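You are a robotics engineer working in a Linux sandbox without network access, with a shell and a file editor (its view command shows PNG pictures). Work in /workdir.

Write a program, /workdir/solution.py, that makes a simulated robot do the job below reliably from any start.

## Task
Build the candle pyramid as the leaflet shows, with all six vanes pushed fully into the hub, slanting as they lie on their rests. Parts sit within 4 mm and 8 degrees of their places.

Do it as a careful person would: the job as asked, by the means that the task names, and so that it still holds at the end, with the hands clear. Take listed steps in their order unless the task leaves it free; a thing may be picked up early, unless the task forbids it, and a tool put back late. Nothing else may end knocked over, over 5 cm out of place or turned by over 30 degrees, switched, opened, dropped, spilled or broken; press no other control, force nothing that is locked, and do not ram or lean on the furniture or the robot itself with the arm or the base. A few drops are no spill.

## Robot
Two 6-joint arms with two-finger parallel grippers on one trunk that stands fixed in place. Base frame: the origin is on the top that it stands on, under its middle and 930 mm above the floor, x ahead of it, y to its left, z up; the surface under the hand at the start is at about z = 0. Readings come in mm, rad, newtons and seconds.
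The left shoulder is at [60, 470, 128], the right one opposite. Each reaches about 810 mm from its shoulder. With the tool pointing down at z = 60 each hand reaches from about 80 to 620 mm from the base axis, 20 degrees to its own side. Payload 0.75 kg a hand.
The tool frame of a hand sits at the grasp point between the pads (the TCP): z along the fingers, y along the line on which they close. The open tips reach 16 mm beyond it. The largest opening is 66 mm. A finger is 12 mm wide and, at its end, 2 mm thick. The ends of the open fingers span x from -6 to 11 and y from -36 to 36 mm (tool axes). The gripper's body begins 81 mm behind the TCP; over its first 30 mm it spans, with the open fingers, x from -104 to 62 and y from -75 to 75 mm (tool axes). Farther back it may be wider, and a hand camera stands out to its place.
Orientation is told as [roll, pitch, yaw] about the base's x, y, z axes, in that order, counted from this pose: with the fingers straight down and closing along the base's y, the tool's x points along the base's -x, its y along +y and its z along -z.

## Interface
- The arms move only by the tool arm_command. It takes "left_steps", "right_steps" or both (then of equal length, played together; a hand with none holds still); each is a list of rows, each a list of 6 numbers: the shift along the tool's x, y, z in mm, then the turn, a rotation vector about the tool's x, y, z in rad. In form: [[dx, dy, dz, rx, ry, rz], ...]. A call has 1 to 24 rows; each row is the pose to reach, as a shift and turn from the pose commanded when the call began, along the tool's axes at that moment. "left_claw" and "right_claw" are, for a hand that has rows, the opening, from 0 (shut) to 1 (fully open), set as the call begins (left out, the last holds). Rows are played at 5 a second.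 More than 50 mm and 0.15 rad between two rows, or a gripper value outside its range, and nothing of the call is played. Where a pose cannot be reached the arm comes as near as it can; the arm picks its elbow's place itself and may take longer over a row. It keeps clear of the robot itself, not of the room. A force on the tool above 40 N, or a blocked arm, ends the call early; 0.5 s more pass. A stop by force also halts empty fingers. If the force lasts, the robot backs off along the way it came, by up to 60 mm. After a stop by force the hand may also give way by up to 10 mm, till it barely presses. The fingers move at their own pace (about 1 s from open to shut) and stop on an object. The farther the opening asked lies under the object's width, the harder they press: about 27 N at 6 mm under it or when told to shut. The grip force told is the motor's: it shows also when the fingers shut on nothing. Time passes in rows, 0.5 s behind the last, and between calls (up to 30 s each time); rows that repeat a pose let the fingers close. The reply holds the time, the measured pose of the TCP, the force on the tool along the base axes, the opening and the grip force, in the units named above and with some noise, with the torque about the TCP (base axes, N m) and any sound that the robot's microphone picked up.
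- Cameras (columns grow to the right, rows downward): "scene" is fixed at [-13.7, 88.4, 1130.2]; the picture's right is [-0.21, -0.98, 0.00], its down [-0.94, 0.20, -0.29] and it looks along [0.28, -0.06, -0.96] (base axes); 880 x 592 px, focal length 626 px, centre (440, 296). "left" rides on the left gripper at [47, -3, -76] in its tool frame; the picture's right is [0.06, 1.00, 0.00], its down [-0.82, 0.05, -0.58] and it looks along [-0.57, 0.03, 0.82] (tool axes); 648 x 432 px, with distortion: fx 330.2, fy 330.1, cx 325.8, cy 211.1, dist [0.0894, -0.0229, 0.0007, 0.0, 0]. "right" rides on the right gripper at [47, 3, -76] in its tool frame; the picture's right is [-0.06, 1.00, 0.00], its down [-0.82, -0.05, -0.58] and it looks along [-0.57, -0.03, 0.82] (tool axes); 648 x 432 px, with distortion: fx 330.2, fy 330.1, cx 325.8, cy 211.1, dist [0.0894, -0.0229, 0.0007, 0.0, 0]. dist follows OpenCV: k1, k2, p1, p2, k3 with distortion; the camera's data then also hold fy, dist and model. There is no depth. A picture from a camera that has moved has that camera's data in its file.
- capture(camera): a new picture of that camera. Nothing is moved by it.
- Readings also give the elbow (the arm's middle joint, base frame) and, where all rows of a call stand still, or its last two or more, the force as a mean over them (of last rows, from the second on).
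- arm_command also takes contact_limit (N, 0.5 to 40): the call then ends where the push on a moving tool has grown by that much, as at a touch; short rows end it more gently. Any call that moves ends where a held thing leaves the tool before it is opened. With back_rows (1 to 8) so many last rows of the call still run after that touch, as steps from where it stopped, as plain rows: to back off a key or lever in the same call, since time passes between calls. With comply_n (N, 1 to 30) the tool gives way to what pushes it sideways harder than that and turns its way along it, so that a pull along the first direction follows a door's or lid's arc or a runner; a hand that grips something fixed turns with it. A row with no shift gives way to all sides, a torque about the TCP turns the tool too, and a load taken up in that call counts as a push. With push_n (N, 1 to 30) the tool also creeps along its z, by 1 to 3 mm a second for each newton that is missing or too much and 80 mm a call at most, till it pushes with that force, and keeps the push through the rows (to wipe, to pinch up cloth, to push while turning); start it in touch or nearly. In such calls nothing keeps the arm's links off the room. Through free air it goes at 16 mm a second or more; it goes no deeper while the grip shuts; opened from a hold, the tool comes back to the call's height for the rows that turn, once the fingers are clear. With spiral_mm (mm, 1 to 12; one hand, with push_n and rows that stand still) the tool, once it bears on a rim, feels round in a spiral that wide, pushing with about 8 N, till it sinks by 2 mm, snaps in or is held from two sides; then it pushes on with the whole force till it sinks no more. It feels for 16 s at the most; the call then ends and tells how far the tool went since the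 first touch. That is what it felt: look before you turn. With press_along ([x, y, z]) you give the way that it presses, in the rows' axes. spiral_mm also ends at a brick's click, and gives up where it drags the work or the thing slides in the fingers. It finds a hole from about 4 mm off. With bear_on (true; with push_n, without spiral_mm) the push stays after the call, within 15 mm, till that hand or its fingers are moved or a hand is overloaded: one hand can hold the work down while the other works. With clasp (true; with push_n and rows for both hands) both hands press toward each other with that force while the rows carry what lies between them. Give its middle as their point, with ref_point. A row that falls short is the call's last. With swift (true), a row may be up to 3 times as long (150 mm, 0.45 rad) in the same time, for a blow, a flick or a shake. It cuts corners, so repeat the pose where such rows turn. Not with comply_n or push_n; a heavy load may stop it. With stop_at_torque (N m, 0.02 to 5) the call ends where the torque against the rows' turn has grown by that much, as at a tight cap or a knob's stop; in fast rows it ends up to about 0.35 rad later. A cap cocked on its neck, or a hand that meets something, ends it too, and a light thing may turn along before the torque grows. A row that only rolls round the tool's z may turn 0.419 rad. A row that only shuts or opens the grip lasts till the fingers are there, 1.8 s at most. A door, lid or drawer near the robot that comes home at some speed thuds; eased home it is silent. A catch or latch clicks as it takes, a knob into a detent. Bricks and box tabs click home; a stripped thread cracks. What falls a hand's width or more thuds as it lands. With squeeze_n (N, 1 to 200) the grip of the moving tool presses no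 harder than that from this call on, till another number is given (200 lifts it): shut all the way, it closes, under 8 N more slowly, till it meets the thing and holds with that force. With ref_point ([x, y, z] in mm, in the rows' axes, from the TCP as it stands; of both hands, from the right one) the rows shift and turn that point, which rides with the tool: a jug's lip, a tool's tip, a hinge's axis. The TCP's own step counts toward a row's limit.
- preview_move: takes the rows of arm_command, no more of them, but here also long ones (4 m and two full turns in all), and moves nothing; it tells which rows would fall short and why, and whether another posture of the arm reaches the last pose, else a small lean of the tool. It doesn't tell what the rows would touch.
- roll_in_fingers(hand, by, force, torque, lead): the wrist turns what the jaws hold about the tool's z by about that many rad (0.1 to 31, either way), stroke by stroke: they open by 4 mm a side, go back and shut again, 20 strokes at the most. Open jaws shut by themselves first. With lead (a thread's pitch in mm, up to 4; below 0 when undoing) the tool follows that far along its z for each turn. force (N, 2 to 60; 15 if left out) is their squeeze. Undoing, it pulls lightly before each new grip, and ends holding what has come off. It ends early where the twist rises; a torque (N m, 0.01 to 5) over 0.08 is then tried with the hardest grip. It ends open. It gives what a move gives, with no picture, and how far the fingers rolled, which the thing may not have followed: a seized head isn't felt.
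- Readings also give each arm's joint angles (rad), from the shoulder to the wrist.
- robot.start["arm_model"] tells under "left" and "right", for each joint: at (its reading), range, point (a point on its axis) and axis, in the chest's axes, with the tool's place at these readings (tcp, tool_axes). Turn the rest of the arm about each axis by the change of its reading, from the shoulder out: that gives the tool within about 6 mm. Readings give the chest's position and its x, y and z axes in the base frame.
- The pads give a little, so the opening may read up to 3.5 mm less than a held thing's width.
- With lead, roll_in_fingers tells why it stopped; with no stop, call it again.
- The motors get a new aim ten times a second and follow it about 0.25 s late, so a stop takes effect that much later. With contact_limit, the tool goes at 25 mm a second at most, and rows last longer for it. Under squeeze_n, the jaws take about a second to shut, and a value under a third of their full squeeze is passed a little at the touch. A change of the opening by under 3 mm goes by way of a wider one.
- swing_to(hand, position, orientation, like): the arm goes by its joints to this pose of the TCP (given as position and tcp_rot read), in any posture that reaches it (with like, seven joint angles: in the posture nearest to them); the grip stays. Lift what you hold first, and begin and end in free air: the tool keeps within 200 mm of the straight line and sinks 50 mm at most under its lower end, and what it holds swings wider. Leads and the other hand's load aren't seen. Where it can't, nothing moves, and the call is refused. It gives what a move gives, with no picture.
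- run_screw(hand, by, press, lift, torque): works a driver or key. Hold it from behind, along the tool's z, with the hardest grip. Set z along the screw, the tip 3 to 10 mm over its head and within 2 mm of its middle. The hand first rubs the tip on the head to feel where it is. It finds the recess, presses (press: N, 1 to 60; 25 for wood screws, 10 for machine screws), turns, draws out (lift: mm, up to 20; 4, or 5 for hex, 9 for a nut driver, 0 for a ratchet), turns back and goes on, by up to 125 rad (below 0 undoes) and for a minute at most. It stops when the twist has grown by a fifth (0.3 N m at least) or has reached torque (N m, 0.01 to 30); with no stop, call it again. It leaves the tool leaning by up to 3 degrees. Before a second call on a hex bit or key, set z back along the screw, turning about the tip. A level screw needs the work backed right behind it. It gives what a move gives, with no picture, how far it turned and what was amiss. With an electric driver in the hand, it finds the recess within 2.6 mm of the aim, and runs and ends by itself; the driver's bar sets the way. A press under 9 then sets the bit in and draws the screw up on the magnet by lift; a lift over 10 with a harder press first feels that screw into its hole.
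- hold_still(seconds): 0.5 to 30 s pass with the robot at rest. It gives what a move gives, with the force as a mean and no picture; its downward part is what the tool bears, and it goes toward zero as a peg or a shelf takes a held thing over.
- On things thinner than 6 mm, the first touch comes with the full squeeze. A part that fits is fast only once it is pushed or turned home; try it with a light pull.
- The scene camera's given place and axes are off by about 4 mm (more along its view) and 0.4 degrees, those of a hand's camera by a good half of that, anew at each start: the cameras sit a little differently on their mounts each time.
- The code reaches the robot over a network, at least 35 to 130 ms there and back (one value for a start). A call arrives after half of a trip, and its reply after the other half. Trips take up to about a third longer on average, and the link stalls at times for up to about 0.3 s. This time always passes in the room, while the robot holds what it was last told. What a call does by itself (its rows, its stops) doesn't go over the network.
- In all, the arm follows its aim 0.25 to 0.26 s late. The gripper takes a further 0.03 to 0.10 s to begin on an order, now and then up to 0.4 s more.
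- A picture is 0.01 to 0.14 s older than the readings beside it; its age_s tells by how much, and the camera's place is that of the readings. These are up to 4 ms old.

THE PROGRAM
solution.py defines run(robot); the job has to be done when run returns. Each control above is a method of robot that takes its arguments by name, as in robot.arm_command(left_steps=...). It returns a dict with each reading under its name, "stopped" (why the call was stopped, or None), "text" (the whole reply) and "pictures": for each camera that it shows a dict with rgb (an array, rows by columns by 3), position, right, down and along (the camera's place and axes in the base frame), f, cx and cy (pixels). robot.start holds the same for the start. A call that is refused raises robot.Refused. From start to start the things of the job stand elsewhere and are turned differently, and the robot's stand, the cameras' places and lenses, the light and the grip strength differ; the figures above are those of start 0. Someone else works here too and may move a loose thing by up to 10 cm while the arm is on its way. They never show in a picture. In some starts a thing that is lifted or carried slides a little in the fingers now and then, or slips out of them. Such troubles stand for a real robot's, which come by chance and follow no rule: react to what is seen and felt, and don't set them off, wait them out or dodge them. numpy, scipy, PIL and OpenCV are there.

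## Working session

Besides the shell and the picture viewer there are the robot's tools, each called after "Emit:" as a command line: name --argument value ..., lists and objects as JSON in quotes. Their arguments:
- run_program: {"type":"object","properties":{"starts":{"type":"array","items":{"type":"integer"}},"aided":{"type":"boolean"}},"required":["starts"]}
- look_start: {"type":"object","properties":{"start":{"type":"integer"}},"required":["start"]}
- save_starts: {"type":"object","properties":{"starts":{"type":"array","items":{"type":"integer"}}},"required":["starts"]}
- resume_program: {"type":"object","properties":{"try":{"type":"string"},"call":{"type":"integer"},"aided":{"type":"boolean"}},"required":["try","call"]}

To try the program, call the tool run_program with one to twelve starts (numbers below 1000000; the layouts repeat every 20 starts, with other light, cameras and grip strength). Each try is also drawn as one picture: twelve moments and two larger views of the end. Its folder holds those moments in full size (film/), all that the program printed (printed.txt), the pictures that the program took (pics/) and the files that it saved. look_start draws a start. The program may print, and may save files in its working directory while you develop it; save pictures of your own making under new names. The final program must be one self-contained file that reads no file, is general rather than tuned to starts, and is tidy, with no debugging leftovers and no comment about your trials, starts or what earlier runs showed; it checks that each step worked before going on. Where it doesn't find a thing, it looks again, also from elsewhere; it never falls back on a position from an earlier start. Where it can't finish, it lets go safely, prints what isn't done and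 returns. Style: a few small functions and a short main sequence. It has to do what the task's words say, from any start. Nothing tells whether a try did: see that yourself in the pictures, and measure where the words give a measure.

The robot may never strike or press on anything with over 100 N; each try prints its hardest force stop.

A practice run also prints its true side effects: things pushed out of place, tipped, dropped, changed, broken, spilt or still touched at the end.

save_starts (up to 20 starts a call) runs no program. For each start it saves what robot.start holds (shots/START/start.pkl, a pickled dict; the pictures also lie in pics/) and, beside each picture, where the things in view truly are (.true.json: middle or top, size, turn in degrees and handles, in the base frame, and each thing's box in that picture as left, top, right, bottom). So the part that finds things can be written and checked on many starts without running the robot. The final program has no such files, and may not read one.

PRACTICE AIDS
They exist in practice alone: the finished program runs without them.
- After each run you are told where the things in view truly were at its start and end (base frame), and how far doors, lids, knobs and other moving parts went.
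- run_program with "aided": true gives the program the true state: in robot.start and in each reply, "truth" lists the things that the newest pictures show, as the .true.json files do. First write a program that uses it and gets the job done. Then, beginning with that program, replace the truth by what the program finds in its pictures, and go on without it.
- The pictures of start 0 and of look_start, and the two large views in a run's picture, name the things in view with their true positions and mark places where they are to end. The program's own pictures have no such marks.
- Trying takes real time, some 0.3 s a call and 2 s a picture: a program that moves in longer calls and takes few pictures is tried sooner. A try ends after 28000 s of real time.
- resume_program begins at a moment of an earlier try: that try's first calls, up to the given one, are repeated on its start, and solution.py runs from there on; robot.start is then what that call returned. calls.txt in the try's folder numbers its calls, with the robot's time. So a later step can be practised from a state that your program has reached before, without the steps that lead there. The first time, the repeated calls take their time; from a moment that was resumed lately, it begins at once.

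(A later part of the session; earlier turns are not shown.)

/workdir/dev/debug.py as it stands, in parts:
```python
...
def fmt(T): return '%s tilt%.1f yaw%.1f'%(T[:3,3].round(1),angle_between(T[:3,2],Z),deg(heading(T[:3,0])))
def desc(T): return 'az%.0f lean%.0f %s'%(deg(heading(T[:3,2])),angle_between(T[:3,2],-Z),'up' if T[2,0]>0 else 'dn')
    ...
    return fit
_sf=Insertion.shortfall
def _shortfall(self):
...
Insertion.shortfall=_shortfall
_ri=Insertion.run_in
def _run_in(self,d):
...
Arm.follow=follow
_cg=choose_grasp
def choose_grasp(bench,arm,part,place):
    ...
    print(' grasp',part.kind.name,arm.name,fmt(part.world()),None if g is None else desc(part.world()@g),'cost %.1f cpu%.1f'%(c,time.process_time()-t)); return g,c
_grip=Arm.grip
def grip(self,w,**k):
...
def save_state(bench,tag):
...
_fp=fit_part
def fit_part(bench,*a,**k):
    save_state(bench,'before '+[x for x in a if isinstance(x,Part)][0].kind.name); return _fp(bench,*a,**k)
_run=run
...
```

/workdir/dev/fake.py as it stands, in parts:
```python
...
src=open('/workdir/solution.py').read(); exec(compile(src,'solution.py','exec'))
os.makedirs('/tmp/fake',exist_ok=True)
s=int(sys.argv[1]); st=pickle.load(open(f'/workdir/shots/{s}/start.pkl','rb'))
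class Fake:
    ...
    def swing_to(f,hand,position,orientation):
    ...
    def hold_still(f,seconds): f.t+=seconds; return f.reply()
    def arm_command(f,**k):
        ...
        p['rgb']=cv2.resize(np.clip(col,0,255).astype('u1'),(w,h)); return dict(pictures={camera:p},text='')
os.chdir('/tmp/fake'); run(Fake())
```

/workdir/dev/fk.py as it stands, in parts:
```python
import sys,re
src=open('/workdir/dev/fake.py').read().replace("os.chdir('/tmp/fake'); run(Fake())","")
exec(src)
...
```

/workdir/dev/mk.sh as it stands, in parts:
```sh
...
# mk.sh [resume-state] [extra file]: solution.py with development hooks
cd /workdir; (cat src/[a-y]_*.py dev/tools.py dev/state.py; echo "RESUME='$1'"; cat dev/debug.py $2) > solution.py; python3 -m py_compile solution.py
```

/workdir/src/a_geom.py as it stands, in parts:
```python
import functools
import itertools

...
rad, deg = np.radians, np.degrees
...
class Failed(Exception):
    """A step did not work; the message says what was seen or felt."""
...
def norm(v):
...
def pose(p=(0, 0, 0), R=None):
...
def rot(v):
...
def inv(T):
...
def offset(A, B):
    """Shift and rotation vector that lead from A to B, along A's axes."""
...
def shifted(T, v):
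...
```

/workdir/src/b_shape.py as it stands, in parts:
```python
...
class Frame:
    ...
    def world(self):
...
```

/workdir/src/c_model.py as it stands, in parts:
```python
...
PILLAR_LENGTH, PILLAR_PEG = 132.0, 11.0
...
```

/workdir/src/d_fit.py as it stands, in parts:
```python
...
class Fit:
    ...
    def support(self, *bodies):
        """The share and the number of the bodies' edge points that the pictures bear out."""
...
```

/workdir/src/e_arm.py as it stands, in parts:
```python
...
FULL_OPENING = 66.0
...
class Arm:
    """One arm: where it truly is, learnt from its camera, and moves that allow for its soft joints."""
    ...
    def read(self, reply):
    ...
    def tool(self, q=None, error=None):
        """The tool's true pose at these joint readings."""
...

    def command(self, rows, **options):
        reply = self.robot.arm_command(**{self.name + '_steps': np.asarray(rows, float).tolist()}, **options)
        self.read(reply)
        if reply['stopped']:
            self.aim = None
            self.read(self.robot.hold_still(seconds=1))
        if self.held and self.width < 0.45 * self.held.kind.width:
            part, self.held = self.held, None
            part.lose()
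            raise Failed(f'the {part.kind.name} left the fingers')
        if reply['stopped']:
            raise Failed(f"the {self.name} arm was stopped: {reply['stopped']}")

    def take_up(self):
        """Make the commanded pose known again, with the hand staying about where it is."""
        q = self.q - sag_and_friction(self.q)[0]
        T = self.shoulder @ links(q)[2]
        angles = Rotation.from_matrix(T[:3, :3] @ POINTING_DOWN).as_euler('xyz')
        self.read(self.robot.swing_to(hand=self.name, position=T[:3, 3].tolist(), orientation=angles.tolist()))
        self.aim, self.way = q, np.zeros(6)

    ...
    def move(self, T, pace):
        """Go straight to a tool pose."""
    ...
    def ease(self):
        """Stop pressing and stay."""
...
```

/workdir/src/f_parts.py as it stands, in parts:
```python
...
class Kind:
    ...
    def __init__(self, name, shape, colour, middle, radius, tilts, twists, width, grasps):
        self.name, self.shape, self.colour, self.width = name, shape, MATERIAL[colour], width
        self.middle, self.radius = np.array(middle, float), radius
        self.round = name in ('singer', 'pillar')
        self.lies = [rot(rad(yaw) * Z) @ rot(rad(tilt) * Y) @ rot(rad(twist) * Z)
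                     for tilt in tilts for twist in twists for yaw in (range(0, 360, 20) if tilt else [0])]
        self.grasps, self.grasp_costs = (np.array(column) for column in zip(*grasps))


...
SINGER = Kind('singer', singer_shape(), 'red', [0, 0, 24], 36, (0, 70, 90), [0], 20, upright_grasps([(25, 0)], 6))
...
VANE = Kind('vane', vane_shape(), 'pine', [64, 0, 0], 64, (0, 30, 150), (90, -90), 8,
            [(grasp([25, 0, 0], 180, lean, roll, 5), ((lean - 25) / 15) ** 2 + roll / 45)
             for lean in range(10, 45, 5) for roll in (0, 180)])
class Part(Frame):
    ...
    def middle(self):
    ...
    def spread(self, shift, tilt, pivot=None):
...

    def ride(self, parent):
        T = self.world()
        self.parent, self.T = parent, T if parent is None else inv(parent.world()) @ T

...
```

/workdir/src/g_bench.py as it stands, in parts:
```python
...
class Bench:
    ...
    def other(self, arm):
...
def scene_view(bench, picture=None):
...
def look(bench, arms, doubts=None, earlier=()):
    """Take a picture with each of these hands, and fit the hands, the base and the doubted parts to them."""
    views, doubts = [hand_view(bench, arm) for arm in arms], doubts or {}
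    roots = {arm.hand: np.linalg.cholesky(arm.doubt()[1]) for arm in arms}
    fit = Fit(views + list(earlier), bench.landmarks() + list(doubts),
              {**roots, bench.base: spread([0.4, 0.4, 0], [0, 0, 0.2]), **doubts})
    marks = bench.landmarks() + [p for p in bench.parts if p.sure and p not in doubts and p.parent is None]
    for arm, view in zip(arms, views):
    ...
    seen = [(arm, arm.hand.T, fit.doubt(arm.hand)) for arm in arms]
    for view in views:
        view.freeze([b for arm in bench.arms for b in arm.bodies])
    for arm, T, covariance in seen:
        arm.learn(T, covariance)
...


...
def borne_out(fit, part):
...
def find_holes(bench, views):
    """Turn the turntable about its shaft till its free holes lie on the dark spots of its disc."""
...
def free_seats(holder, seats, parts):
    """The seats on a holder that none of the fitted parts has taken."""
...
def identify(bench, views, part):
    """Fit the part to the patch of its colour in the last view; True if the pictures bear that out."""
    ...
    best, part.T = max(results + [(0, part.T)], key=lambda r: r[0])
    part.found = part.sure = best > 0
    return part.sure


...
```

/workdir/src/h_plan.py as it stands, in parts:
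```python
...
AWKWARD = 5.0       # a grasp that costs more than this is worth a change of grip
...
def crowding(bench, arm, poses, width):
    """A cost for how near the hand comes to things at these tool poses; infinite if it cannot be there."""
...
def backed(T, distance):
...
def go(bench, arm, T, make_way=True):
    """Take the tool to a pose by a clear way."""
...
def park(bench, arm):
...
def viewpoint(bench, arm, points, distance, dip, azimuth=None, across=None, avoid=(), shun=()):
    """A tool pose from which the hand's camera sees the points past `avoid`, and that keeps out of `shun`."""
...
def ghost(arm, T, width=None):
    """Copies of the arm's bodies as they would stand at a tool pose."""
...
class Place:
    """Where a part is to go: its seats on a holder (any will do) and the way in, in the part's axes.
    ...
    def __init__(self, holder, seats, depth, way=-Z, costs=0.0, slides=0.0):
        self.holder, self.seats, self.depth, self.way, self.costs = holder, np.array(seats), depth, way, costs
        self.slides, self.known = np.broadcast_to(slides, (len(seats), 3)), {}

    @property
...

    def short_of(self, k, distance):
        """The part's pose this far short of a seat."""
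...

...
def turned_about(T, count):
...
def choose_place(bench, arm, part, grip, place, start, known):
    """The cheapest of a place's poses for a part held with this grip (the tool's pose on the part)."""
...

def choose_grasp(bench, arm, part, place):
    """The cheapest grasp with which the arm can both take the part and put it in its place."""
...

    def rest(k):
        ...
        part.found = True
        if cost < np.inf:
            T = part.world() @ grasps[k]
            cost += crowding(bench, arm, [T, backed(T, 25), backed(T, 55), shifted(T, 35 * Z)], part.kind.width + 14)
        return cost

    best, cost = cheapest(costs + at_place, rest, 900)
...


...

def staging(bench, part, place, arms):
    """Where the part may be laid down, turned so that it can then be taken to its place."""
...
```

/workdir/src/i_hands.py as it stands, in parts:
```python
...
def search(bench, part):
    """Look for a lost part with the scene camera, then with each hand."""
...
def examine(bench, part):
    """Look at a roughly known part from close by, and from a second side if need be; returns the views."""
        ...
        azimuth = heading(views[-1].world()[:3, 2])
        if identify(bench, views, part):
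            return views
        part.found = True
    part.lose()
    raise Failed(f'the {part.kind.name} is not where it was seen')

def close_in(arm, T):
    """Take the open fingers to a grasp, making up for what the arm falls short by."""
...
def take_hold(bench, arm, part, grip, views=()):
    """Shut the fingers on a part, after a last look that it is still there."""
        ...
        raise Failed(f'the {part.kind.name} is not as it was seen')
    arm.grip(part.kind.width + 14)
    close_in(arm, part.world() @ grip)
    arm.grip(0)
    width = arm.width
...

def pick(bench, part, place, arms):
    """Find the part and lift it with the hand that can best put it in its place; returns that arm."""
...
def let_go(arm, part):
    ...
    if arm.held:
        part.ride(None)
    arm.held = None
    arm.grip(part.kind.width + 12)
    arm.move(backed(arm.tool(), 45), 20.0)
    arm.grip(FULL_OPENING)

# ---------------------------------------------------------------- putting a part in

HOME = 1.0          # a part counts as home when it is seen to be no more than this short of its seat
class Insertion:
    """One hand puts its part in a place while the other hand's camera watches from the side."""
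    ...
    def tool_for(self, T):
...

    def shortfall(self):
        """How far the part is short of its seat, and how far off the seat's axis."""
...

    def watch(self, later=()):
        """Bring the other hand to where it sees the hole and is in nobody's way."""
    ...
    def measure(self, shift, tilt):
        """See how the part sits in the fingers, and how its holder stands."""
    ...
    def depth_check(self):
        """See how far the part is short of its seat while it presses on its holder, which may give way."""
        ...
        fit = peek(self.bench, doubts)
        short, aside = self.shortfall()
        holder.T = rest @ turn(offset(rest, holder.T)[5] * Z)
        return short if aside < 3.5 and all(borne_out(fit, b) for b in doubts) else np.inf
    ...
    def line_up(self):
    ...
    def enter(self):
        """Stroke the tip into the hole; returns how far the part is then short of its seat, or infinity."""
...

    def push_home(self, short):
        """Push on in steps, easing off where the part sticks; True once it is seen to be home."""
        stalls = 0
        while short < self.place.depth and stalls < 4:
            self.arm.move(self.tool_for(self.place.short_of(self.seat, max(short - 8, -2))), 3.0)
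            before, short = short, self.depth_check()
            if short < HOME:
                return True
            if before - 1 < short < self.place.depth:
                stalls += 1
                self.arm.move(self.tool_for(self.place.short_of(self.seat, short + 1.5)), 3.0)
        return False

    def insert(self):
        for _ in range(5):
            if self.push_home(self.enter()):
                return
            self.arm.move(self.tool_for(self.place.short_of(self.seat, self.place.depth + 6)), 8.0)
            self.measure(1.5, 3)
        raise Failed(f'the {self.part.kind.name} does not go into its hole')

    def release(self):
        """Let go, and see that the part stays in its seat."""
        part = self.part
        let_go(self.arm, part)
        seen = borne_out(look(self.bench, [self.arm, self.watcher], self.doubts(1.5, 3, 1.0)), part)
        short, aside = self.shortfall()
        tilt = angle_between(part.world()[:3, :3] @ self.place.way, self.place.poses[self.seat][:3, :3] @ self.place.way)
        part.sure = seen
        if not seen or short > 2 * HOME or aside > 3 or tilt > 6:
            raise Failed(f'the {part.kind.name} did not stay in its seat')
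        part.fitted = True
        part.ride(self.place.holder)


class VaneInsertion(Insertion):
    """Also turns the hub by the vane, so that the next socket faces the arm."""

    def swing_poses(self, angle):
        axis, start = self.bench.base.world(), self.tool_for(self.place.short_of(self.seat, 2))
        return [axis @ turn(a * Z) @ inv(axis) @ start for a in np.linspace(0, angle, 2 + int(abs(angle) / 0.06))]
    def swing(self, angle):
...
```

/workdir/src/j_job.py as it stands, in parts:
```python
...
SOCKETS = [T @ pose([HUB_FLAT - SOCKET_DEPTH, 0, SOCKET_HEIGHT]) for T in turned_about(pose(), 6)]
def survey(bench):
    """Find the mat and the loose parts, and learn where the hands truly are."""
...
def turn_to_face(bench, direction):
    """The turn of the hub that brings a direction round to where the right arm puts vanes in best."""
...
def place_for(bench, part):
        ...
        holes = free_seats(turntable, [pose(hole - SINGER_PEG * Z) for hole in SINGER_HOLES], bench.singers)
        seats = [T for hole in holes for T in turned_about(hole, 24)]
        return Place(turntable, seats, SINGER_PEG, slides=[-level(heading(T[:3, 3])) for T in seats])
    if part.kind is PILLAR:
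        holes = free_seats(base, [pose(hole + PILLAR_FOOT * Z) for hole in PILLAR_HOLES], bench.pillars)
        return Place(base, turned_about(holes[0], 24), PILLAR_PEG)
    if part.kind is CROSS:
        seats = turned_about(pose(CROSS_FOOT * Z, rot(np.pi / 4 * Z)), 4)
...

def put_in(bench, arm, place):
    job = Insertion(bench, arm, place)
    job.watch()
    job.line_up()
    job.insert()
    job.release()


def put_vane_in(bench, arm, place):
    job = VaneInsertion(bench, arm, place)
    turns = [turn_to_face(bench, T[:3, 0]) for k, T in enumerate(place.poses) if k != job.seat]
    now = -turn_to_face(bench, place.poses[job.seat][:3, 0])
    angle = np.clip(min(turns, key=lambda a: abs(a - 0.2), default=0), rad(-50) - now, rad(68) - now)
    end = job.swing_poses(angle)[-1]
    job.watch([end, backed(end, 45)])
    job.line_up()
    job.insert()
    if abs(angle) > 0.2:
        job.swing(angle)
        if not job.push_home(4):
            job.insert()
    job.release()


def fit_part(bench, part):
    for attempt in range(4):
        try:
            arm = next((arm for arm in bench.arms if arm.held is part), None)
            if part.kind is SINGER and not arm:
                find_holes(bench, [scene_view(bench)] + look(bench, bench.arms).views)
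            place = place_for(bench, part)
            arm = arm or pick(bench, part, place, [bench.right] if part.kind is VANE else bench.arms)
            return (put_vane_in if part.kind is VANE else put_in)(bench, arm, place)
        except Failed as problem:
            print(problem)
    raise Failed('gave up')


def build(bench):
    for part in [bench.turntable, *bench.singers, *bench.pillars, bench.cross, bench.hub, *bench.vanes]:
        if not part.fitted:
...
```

View /tmp/v.png

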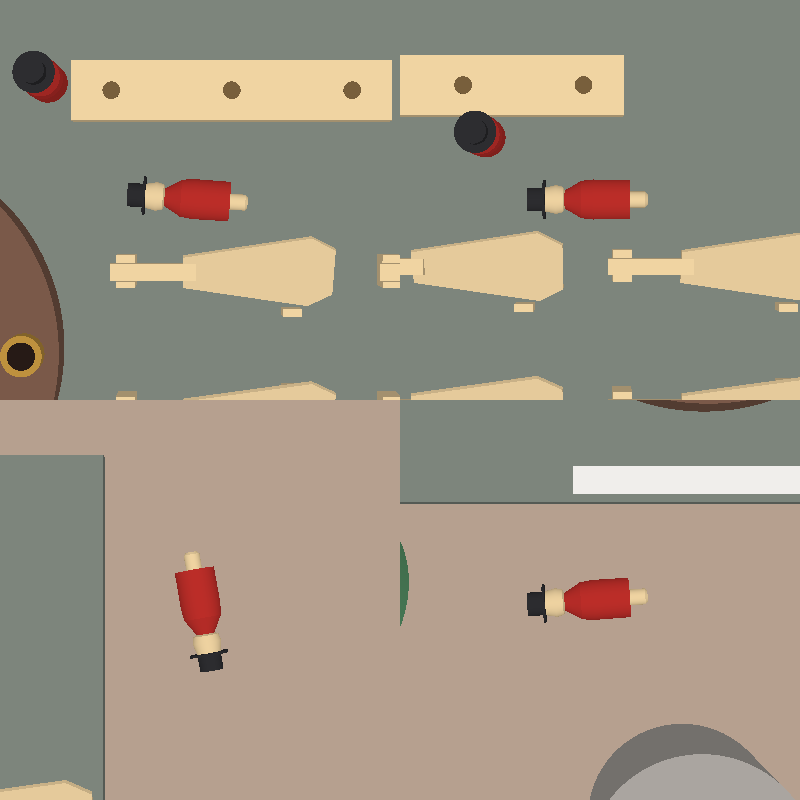

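```bash
cd /workdir; export OMP_NUM_THREADS=1; python3 - <<'E'
def sub(f,a,b):
    s=open(f).read(); assert s.count(a)==1,(f,a,s.count(a)); open(f,'w').write(s.replace(a,b))
sub('src/a_geom.py',"import functools\n","import collections\nimport functools\n")
# arm
sub('src/e_arm.py',"""    def command(self, rows, **options):
        reply = self.robot.arm_command(**{self.name + '_steps': np.asarray(rows, float).tolist()}, **options)
        self.read(reply)
""","""    def call(self, control, **arguments):
        try:
            reply = control(**arguments)
        except self.robot.Refused as refusal:
            self.aim = None
            raise Failed(f'the {self.name} arm refused a move: {refusal}')
        self.read(reply)
        return reply

    def command(self, rows, **options):
        reply = self.call(self.robot.arm_command, **{self.name + '_steps': np.asarray(rows, float).tolist()}, **options)
""")
sub('src/e_arm.py',"            self.read(self.robot.hold_still(seconds=1))\n","            self.call(self.robot.hold_still, seconds=1)\n")
sub('src/e_arm.py',"        self.read(self.robot.swing_to(hand=self.name, position=T[:3, 3].tolist(), orientation=angles.tolist()))\n","        self.call(self.robot.swing_to, hand=self.name, position=T[:3, 3].tolist(), orientation=angles.tolist())\n")
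# parts
sub('src/f_parts.py',"        self.round = name in ('singer', 'pillar')\n","        self.round, self.two_sided = name in ('singer', 'pillar'), name in ('pillar', 'vane')\n")
sub('src/f_parts.py',"    def ride(self, parent):","""    def face_up(self):
        \"\"\"Of the two poses that look alike, take the one with z upward.\"\"\"
        if self.kind.two_sided and self.world()[2, 2] < 0:
            self.T = self.T @ pose(self.kind.middle, rot(np.pi * X)) @ pose(-self.kind.middle)

    def ride(self, parent):""")
sub('src/g_bench.py',"""    for view in views:
        view.bodies = [b for b in view.bodies if b is not part] + [part]
    tried""","""    part.ride(None)
    for view in views:
        view.bodies = [b for b in view.bodies if b is not part] + [part]
    tried""")
sub('src/g_bench.py',"    part.found = part.sure = best > 0\n","    part.found = part.sure = best > 0\n    part.face_up()\n")
# plan
sub('src/h_plan.py',"""        self.holder, self.seats, self.depth, self.way, self.costs = holder, np.array(seats), depth, way, costs
        self.slides, self.known = np.broadcast_to(slides, (len(seats), 3)), {}
""","""        self.holder, self.seats, self.depth, self.way, self.known = holder, np.array(seats), depth, way, {}
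        self.costs, self.slides = np.broadcast_to(costs, len(seats)), np.broadcast_to(slides, (len(seats), 3))

    def only(self, k):
        return Place(self.holder, self.seats[k:k + 1], self.depth, self.way, 0.0, self.slides[k])
""")
sub('src/h_plan.py',"    def short_of(self, k, distance):","""    def shortfall(self, k, part):
        \"\"\"How far the part is short of a seat, how far off the seat's axis, and by how many degrees it is turned.\"\"\"
        off = offset(self.poses[k], part.world())
        short = -off[:3] @ self.way
        return short, norm(off[:3] + short * self.way), deg(norm(off[3:]))

    def entered(self, part):
        \"\"\"The seat in whose hole the part sits, or None.\"\"\"
        short, aside, turned = np.array([self.shortfall(k, part) for k in range(len(self.seats))]).T
        k = np.argmin(aside + 0.2 * turned)
        return k if -4 < short[k] < self.depth - 1 and aside[k] < 3.5 and turned[k] < 20 else None

    def short_of(self, k, distance):""")
sub('src/h_plan.py',"def choose_grasp(bench, arm, part, place):","""def reach_for(bench, arm, part, T):
    \"\"\"The cost of gripping a part with the tool at T, and the best opening for that.\"\"\"
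    poses = [T, backed(T, 25), backed(T, 55), shifted(T, 35 * Z)]
    return min((crowding(bench, arm, poses, width), -width) for width in part.kind.width + np.array([14, 8])) * np.array([1, -1])


def choose_grasp(bench, arm, part, place):""")
sub('src/h_plan.py',"""    return min((crowding(bench, arm, poses, width), -width) for width in part.kind.width + np.array([14, 8])) * np.array([1, -1])
""","""    choices = [(crowding(bench, arm, poses, part.kind.width + spare), part.kind.width + spare) for spare in (14, 8)]
    return min(choices, key=lambda choice: choice[0])
""")
sub('src/h_plan.py',"""        if cost < np.inf:
            T = part.world() @ grasps[k]
            cost += crowding(bench, arm, [T, backed(T, 25), backed(T, 55), shifted(T, 35 * Z)], part.kind.width + 14)
        return cost
""","""        return cost if cost == np.inf else cost + reach_for(bench, arm, part, part.world() @ grasps[k])[0]
""")
s=open('src/h_plan.py').read(); i=s.index('def staging')
s=s[:i]+'''def resting_poses(bench, part):
    """Poses in which the part can be laid down, the way up that it lay before."""
    height = -((part.shape.skin - part.kind.middle) @ part.lying[2]).min()
    return [T @ pose(R=part.lying) @ pose(-part.kind.middle)
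            for spot in free_spots(bench, part) for T in turned_about(pose(spot + height * Z), 12)]


def staging(bench, part, place, arms):
    """Where the part may be laid down, turned so that it can then be taken to its place."""
    here, seats, costs = part.T, [], []
    for part.T in resting_poses(bench, part):
        cost = best_grasp(bench, part, place, arms)[0] if len(seats) < 16 else np.inf
        if cost < AWKWARD:
            seats.append(part.T)
            costs.append(2 * cost)
    part.T = here
    return Place(bench.mat, seats, 0, -part.lying[2], costs) if seats else None
'''
open('src/h_plan.py','w').write(s)

s=open('src/i_hands.py').read()
s=s.replace("""        if identify(bench, views, part):
            return views
""","""        if identify(bench, views, part):
            if part is bench.turntable:
                find_holes(bench, views)
            return views
""")
s=s.replace("""    arm.grip(part.kind.width + 14)
    close_in(arm, part.world() @ grip)
""","""    arm.grip(reach_for(bench, arm, part, part.world() @ grip)[1])
    close_in(arm, part.world() @ grip)
""")
i=s.index('def pick(')
s=s[:i]+'''def lift(arm):
    axis = arm.held.world()[:3, 2]
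    arm.move(shifted(arm.tool(), 18 * (axis if axis[2] > 0.85 else Z) + 17 * Z), 12.0)


def let_go(arm, part):
    """Ease the arm, open the fingers and draw them back."""
    arm.ease()
    if arm.held:
        part.ride(None)
    arm.held = None
    arm.grip(part.kind.width + 12)
    arm.move(backed(arm.tool(), 45), 20.0)
    arm.grip(FULL_OPENING)


def lay_down(bench, arm, place):
    part = arm.held
    seat, _ = choose_place(bench, arm, part, inv(part.T), place, arm.q, {})
    if seat is None:
        raise Failed(f'no place to lay the {part.kind.name} down')
    go(bench, arm, place.short_of(seat, 32) @ inv(part.T))
    look(bench, [arm], {part: part.spread(2, 4)})
    close_in(arm, place.short_of(seat, 0.5) @ inv(part.T))
    let_go(arm, part)


def pick(bench, part, place, arms, views):
    """Grip the part with the hand that can best put it in its place, laying it down once if it lies awkwardly."""
    part.lying = part.world()[:3, :3]
    cost, arm, grip = best_grasp(bench, part, place, arms)
    stage = staging(bench, part, place, arms) if cost > AWKWARD and part.parent is None else None
    _, helper, first_grip = best_grasp(bench, part, stage, bench.arms) if stage else (None, None, None)
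    if first_grip is not None:
        take_hold(bench, helper, part, first_grip, views)
        lift(helper)
        lay_down(bench, helper, stage)
        views = examine(bench, part)
        cost, arm, grip = best_grasp(bench, part, place, arms)
    if grip is None:
        raise Failed(f'no grasp for the {part.kind.name}')
    take_hold(bench, arm, part, grip, views)
    return arm


'''+s[s.index('# ---------------------------------------------------------------- putting a part in'):]
a=s.index("    def shortfall(self):"); b=s.index("    def watch(self")
s=s[:a]+s[b:]
s=s.replace("""        short, aside = self.shortfall()
        holder.T""","""        short, aside, _ = self.place.shortfall(self.seat, self.part)
        holder.T""")
a=s.index("    def push_home(self"); b=s.index("class VaneInsertion")
s=s[:a]+'''    def push_home(self, short):
        """Push on in steps, easing off where the part sticks; True once it is seen to be home, else back out."""
        stalls = 0
        while short < self.place.depth and stalls < 4:
            self.arm.move(self.tool_for(self.place.short_of(self.seat, max(short - 8, -2))), 3.0)
            before, short = short, self.depth_check()
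            if short < HOME:
                return True
            if before - 1 < short < self.place.depth:
                stalls += 1
                self.arm.move(self.tool_for(self.place.short_of(self.seat, short + 1.5)), 3.0)
        self.arm.move(self.tool_for(self.place.short_of(self.seat, self.place.depth + 6)), 8.0)
        self.measure(1.5, 3)
        return False

    def insert(self):
        if self.place.entered(self.part) is None:
            self.line_up()
        elif self.push_home(self.place.shortfall(self.seat, self.part)[0]):
            return
        if not any(self.push_home(self.enter()) for _ in range(5)):
            raise Failed(f'the {self.part.kind.name} does not go into its hole')

    def release(self):
        """Let go, and see that the part stays in its seat."""
        part = self.part
        let_go(self.arm, part)
        part.sure = borne_out(look(self.bench, [self.arm, self.watcher], self.doubts(1.5, 3, 1.0)), part)
        if not judge(part, self.place):
            raise Failed(f'the {part.kind.name} did not stay in its seat')


def judge(part, place):
    """Note whether a part that has been let go sits in its hole, and whether it is home."""
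    seat = place.entered(part) if part.sure else None
    part.ride(None if seat is None else place.holder)
    part.fitted = seat is not None and place.shortfall(seat, part)[0] < 2 * HOME
    return part.fitted


'''+s[b:]
open('src/i_hands.py','w').write(s)

s=open('src/j_job.py').read()
s=s.replace("""        return Place(base, turned_about(holes[0], 24), PILLAR_PEG)
""","""        seats = [T for hole in holes for T in turned_about(hole, 24)]
        return Place(base, seats, PILLAR_PEG, costs=np.repeat(np.arange(len(holes)) * 3.0, 24))
""")
s=s[:s.index('def put_in(')]+'''def put_in(bench, arm, place):
    job = Insertion(bench, arm, place)
    job.watch()
    job.insert()
    job.release()


def put_vane_in(bench, arm, place):
    job = VaneInsertion(bench, arm, place)
    others = [T for T in free_seats(bench.hub, SOCKETS, bench.vanes) if T[:3, 0] @ place.seats[job.seat][:3, 0] < 0.9]
    turns = [turn_to_face(bench, (bench.hub.world() @ T)[:3, 0]) for T in others]
    now = -turn_to_face(bench, place.poses[job.seat][:3, 0])
    angle = np.clip(min(turns, key=lambda a: abs(a - 0.2), default=0), rad(-50) - now, rad(68) - now)
    end = job.swing_poses(angle)[-1]
    job.watch([end, backed(end, 45)])
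    job.insert()
    if abs(angle) > 0.2:
        job.swing(angle)
        job.insert()
    job.release()


def fit_part(bench, part):
    """Find a part, grip it and put it in; one that sits in its hole already is pushed home."""
    arm, views = next((arm for arm in bench.arms if arm.held is part), None), []
    if not arm and part.kind is SINGER:
        find_holes(bench, [scene_view(bench)] + look(bench, bench.arms).views)
    if not part.found:
        search(bench, part)
    if not arm and not part.sure:
        views = examine(bench, part)
    place = place_for(bench, part)
    seat = place.entered(part)
    if seat is not None:
        place = place.only(seat)
    if not arm:
        arm = pick(bench, part, place, [bench.right] if part.kind is VANE else bench.arms, views)
        if seat is None:
            lift(arm)
    (put_vane_in if part.kind is VANE else put_in)(bench, arm, place)


def next_vane(bench):
    """The vane that sticks in the nearest open socket; with none in reach, a fitted one to turn the hub by."""
    def bearing(T):
        return abs(turn_to_face(bench, T[:3, 0]))

    socket = min(bench.hub.world() @ free_seats(bench.hub, SOCKETS, bench.vanes), key=bearing)
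    sitting = [p for p in bench.vanes if p.parent is bench.hub]
    if bearing(socket) > rad(42):
        return min(sitting, key=lambda p: bearing(p.world()))
    return next((p for p in sitting if p.world()[:3, 0] @ socket[:3, 0] > 0.9), None)


def next_part(bench, group):
    """The part in hand or in its hole, else the one that has given least trouble; lying ones first."""
    held = [arm.held for arm in bench.arms if arm.held]
    part = held[0] if held else next_vane(bench) if group is bench.vanes else None
    part = part or min((p for p in group if not p.fitted), key=lambda p: (
        bool(p.parent) == (p.kind is VANE), p.setbacks, not p.found, p.world()[2, 2] > 0.5))
    part.fitted = False
    return part


def inspect(bench, group):
    """See that none of a group's parts has been shifted while the others went in."""
    points = np.array([p.middle() for p in group])
    for arm in bench.arms:
        others = ghost(bench.other(arm), bench.other(arm).tool())
        go(bench, arm, viewpoint(bench, arm, points, 260, 55, avoid=others))
    holder = group[0].parent
    doubts = {holder: holder.spread(1, [2, 2, 6])} if isinstance(holder, Part) else {}
    doubts.update({p: p.spread([2, 0.4, 0.4] if p.kind is VANE else [0.4, 0.4, 2], 1.5, 0 * Z) for p in group})
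    fit = look(bench, bench.arms, doubts)
    for part in group:
        share, count = fit.support(part)
        part.sure, part.fitted = share > 0.4 or count < 15 * share, False
        judge(part, place_for(bench, part))


def build(bench):
    for group in ([bench.turntable], bench.singers, bench.pillars, [bench.cross], [bench.hub], bench.vanes):
        for _ in range(2 * len(group) + 6):
            part = next_part(bench, group)
            try:
                fit_part(bench, part)
                if len(group) > 1 and all(p.fitted for p in group):
                    inspect(bench, group)
            except Failed as problem:
                print('Setback:', problem)
                part.setbacks += 1
            if all(p.fitted for p in group):
                break
        else:
            raise Failed(f'the {group[0].kind.name} step could not be finished')


def finish(bench):
    """Lay down what is still held, take the hands clear and say what is not done."""
    for arm in bench.arms:
        try:
            if arm.held:
                lay_down(bench, arm, Place(bench.mat, resting_poses(bench, arm.held), 0, -arm.held.lying[2]))
            park(bench, arm)
        except Failed as problem:
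            print('While clearing the hands:', problem)
    missing = collections.Counter(p.kind.name for p in bench.parts if not p.fitted)
    print('Not in place: ' + ', '.join(f'{n} x {name}' for name, n in missing.items()) if missing else 'The pyramid is built.')


def run(robot):
    bench = Bench(robot)
    try:
        survey(bench)
        build(bench)
    except Failed as problem:
        print('Stopped:', problem)
    finish(bench)
'''
s=s.replace("""bench.vanes):
        for _ in range(2 * len(group) + 6):
            part = next_part(bench, group)
""","""bench.vanes):
        for _ in range(2 * len(group) + 6):
            if all(p.fitted for p in group):
                break
            part = next_part(bench, group)
""").replace("""                part.setbacks += 1
            if all(p.fitted for p in group):
                break
        else:
            raise""","""                part.setbacks += 1
        if not all(p.fitted for p in group):
            raise""")
open('src/j_job.py','w').write(s)

s=open('dev/debug.py').read()
a=s.index("_sf=Insertion.shortfall"); b=s.index("_ri=Insertion.run_in")
s=s[:a]+'''_dc=Insertion.depth_check
def _depth_check(self):
    sf=self.place.shortfall; got=[]
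    self.place.shortfall=lambda k,p:(got.append((sf(k,p),offset(self.place.poses[k],p.world()))),got[-1][0])[1]
    r=_dc(self); del self.place.shortfall
    print(LAST[0],'=> short %.1f aside %.1f'%got[0][0][:2],'rot',deg(got[0][1][3:]).round(1),'' if r<99 else 'REJECTED'); return r
Insertion.depth_check=_depth_check
_judge=judge
def judge(part,place):
    k=int(np.argmin([s[1]+.2*s[2] for s in [place.shortfall(k,part) for k in range(len(place.seats))]])); r=_judge(part,place)
    print(' judged',part.kind.name,r,'short %.1f aside %.1f turned %.1f'%place.shortfall(k,part)); return r
_swing=VaneInsertion.swing
def _sw(self,a): print('   swing %.0f'%deg(a)); _swing(self,a)
VaneInsertion.swing=_sw
'''+s[b:]
a=s.index("_cg=choose_grasp"); b=s.index("_grip=Arm.grip")
s=s[:a]+'''_bg=best_grasp; QUIET=[0]
def best_grasp(bench,part,place,arms):
    t=time.process_time(); c,arm,g=_bg(bench,part,place,arms)
    if not QUIET[0]: print(' grasp',part.kind.name,arm.name,fmt(part.world()),None if g is None else desc(part.world()@g),'cost %.1f cpu%.1f'%(c,time.process_time()-t))
    return c,arm,g
_stg=staging
def staging(*a):
    QUIET[0]=1; t=time.process_time(); r=_stg(*a); QUIET[0]=0; print(' staging',r and len(r.seats),'cpu%.1f'%(time.process_time()-t)); return r
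'''+s[b:]
s=s.replace("    build(bench)\n    for a in bench.arms: park(bench,a)","    try: build(bench)\n    except Failed as e: print('Stopped:',e)\n    finish(bench)")
s=s.replace("""def fit_part(bench,*a,**k):
    save_state(bench,'before '+[x for x in a if isinstance(x,Part)][0].kind.name); return _fp(bench,*a,**k)""","""def fit_part(bench,part):
    save_state(bench,'before %s %d'%(part.kind.name,bench.parts.index(part))); return _fp(bench,part)""")
open('dev/debug.py','w').write(s)
s=open('dev/fake.py').read()
s=s.replace("os.makedirs('/tmp/fake',exist_ok=True)","os.makedirs('/tmp/fake'+sys.argv[1],exist_ok=True)").replace("os.chdir('/tmp/fake')","os.chdir('/tmp/fake'+sys.argv[1])")
open('dev/fake.py','w').write(s)
E
dev/mk.sh; (timeout 570 python3 -u dev/fake.py 2 > /tmp/f2.txt 2>&1 &) ; timeout 570 python3 -u dev/fake.py 3 > /tmp/f3.txt 2>&1; grep -v -e '^ look' -e run_in -e peek /tmp/f2.txt | tail -50;  grep -v -e '^ look' -e run_in -e peek /tmp/f3.txt | tail -30
```

```text
 judged pillar True short 0.1 aside 0.5 turned 0.0
== state before pillar 7 call 219 t249
 grasp pillar left [ 30. 345.  15.] tilt0.0 yaw0.0 az75 lean35 dn cost 0.7 cpu1.3
  gripped 18.5
 judged pillar True short 0.0 aside 0.2 turned 0.1
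== state before pillar 8 call 247 t283
 grasp pillar left [ 90. 345.  15.] tilt0.0 yaw0.0 az15 lean25 dn cost 0.6 cpu1.7
  gripped 18.5
 judged pillar True short 0.1 aside 0.2 turned 0.1
 judged pillar True short 0.1 aside 0.3 turned 0.1
 judged pillar True short 0.2 aside 0.6 turned 0.2
 judged pillar True short -0.1 aside 0.3 turned 0.2
 judged pillar True short -0.1 aside 0.2 turned 0.2
== state before cross 9 call 278 t316
 grasp cross left [112. 215.  12.] tilt0.0 yaw45.0 az-135 lean35 dn cost 0.8 cpu0.6
  gripped 24.5
 judged cross True short -0.1 aside 0.1 turned 0.0
== state before hub 1 call 317 t354
 identify hub True [-184.9 -348.    -0.1] tilt0.2 yaw14.8 cpu0.7
 grasp hub right [-184.9 -348.    -0.1] tilt0.2 yaw14.8 az-60 lean35 dn cost 2.6 cpu1.9
  gripped 13.9
 judged hub True short -0.1 aside 1.3 turned 0.6
== state before vane 10 call 349 t392
 grasp vane right [  40. -130.   30.] tilt0.0 yaw-90.0 az90 lean25 dn cost 1.2 cpu0.1
  gripped 6.5
   swing 56
 judged vane True short 0.4 aside 1.0 turned 1.1
== state before vane 11 call 383 t427
 grasp vane right [ -30. -130.   30.] tilt0.0 yaw-90.0 az90 lean25 dn cost 1.4 cpu0.2
  gripped 6.5
   swing 60
 judged vane True short 1.1 aside 0.8 turned 0.6
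== state before vane 12 call 428 t468
 grasp vane right [-100. -130.   30.] tilt0.0 yaw-90.0 az90 lean20 dn cost 1.6 cpu0.2
  gripped 6.5
   swing 61
 judged vane True short 0.9 aside 1.1 turned 1.5
== state before vane 13 call 462 t503
 grasp vane right [  40. -262.   30.] tilt0.0 yaw-90.0 az90 lean20 dn cost 1.3 cpu0.2
  gripped 6.5
   swing 61
 judged vane True short -0.5 aside 0.5 turned 0.8
== state before vane 14 call 496 t538
 grasp vane right [ -30. -262.   30.] tilt0.0 yaw-90.0 az90 lean20 dn cost 1.7 cpu0.1
  gripped 6.5
   swing 59
 judged vane True short -1.1 aside 1.0 turned 1.2
== state before vane 15 call 530 t572
 grasp vane right [-100. -262.   30.] tilt0.0 yaw-90.0 az90 lean20 dn cost 2.4 cpu0.2
  gripped 6.5
 grasp vane right [ -30. -130.   30.] tilt0.0 yaw-90.0 az90 lean25 dn cost 1.4 cpu0.2
  gripped 6.5
   swing 60
 judged vane True short -0.5 aside 0.3 turned 0.7
== state before vane 12 call 419 t477
 grasp vane right [-100. -130.   30.] tilt0.0 yaw-90.0 az90 lean20 dn cost 1.6 cpu0.2
  gripped 6.5
   swing 61
 judged vane True short -0.2 aside 0.9 turned 1.0
== state before vane 13 call 453 t511
 grasp vane right [  40. -262.   30.] tilt0.0 yaw-90.0 az90 lean20 dn cost 1.3 cpu0.2
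  gripped 6.5
   swing 60
 judged vane True short 0.2 aside 0.9 turned 1.2
== state before vane 14 call 487 t546
 grasp vane right [ -30. -262.   30.] tilt0.0 yaw-90.0 az90 lean20 dn cost 1.7 cpu0.1
  gripped 6.5
   swing 57
 judged vane True short 0.2 aside 0.3 turned 0.8
== state before vane 15 call 521 t581
 grasp vane right [-100. -262.   30.] tilt0.0 yaw-90.0 az90 lean20 dn cost 2.4 cpu0.2
  gripped 6.5
 judged vane True short 0.3 aside 0.2 turned 0.6
 judged vane True short -0.1 aside 0.2 turned 0.6
 judged vane True short -1.1 aside 0.5 turned 0.6
 judged vane True short -0.4 aside 0.6 turned 1.0
 judged vane True short 0.5 aside 0.7 turned 0.4
 judged vane True short 0.3 aside 0.3 turned 1.1
 judged vane True short 0.6 aside 0.3 turned 0.4
The pyramid is built.
```

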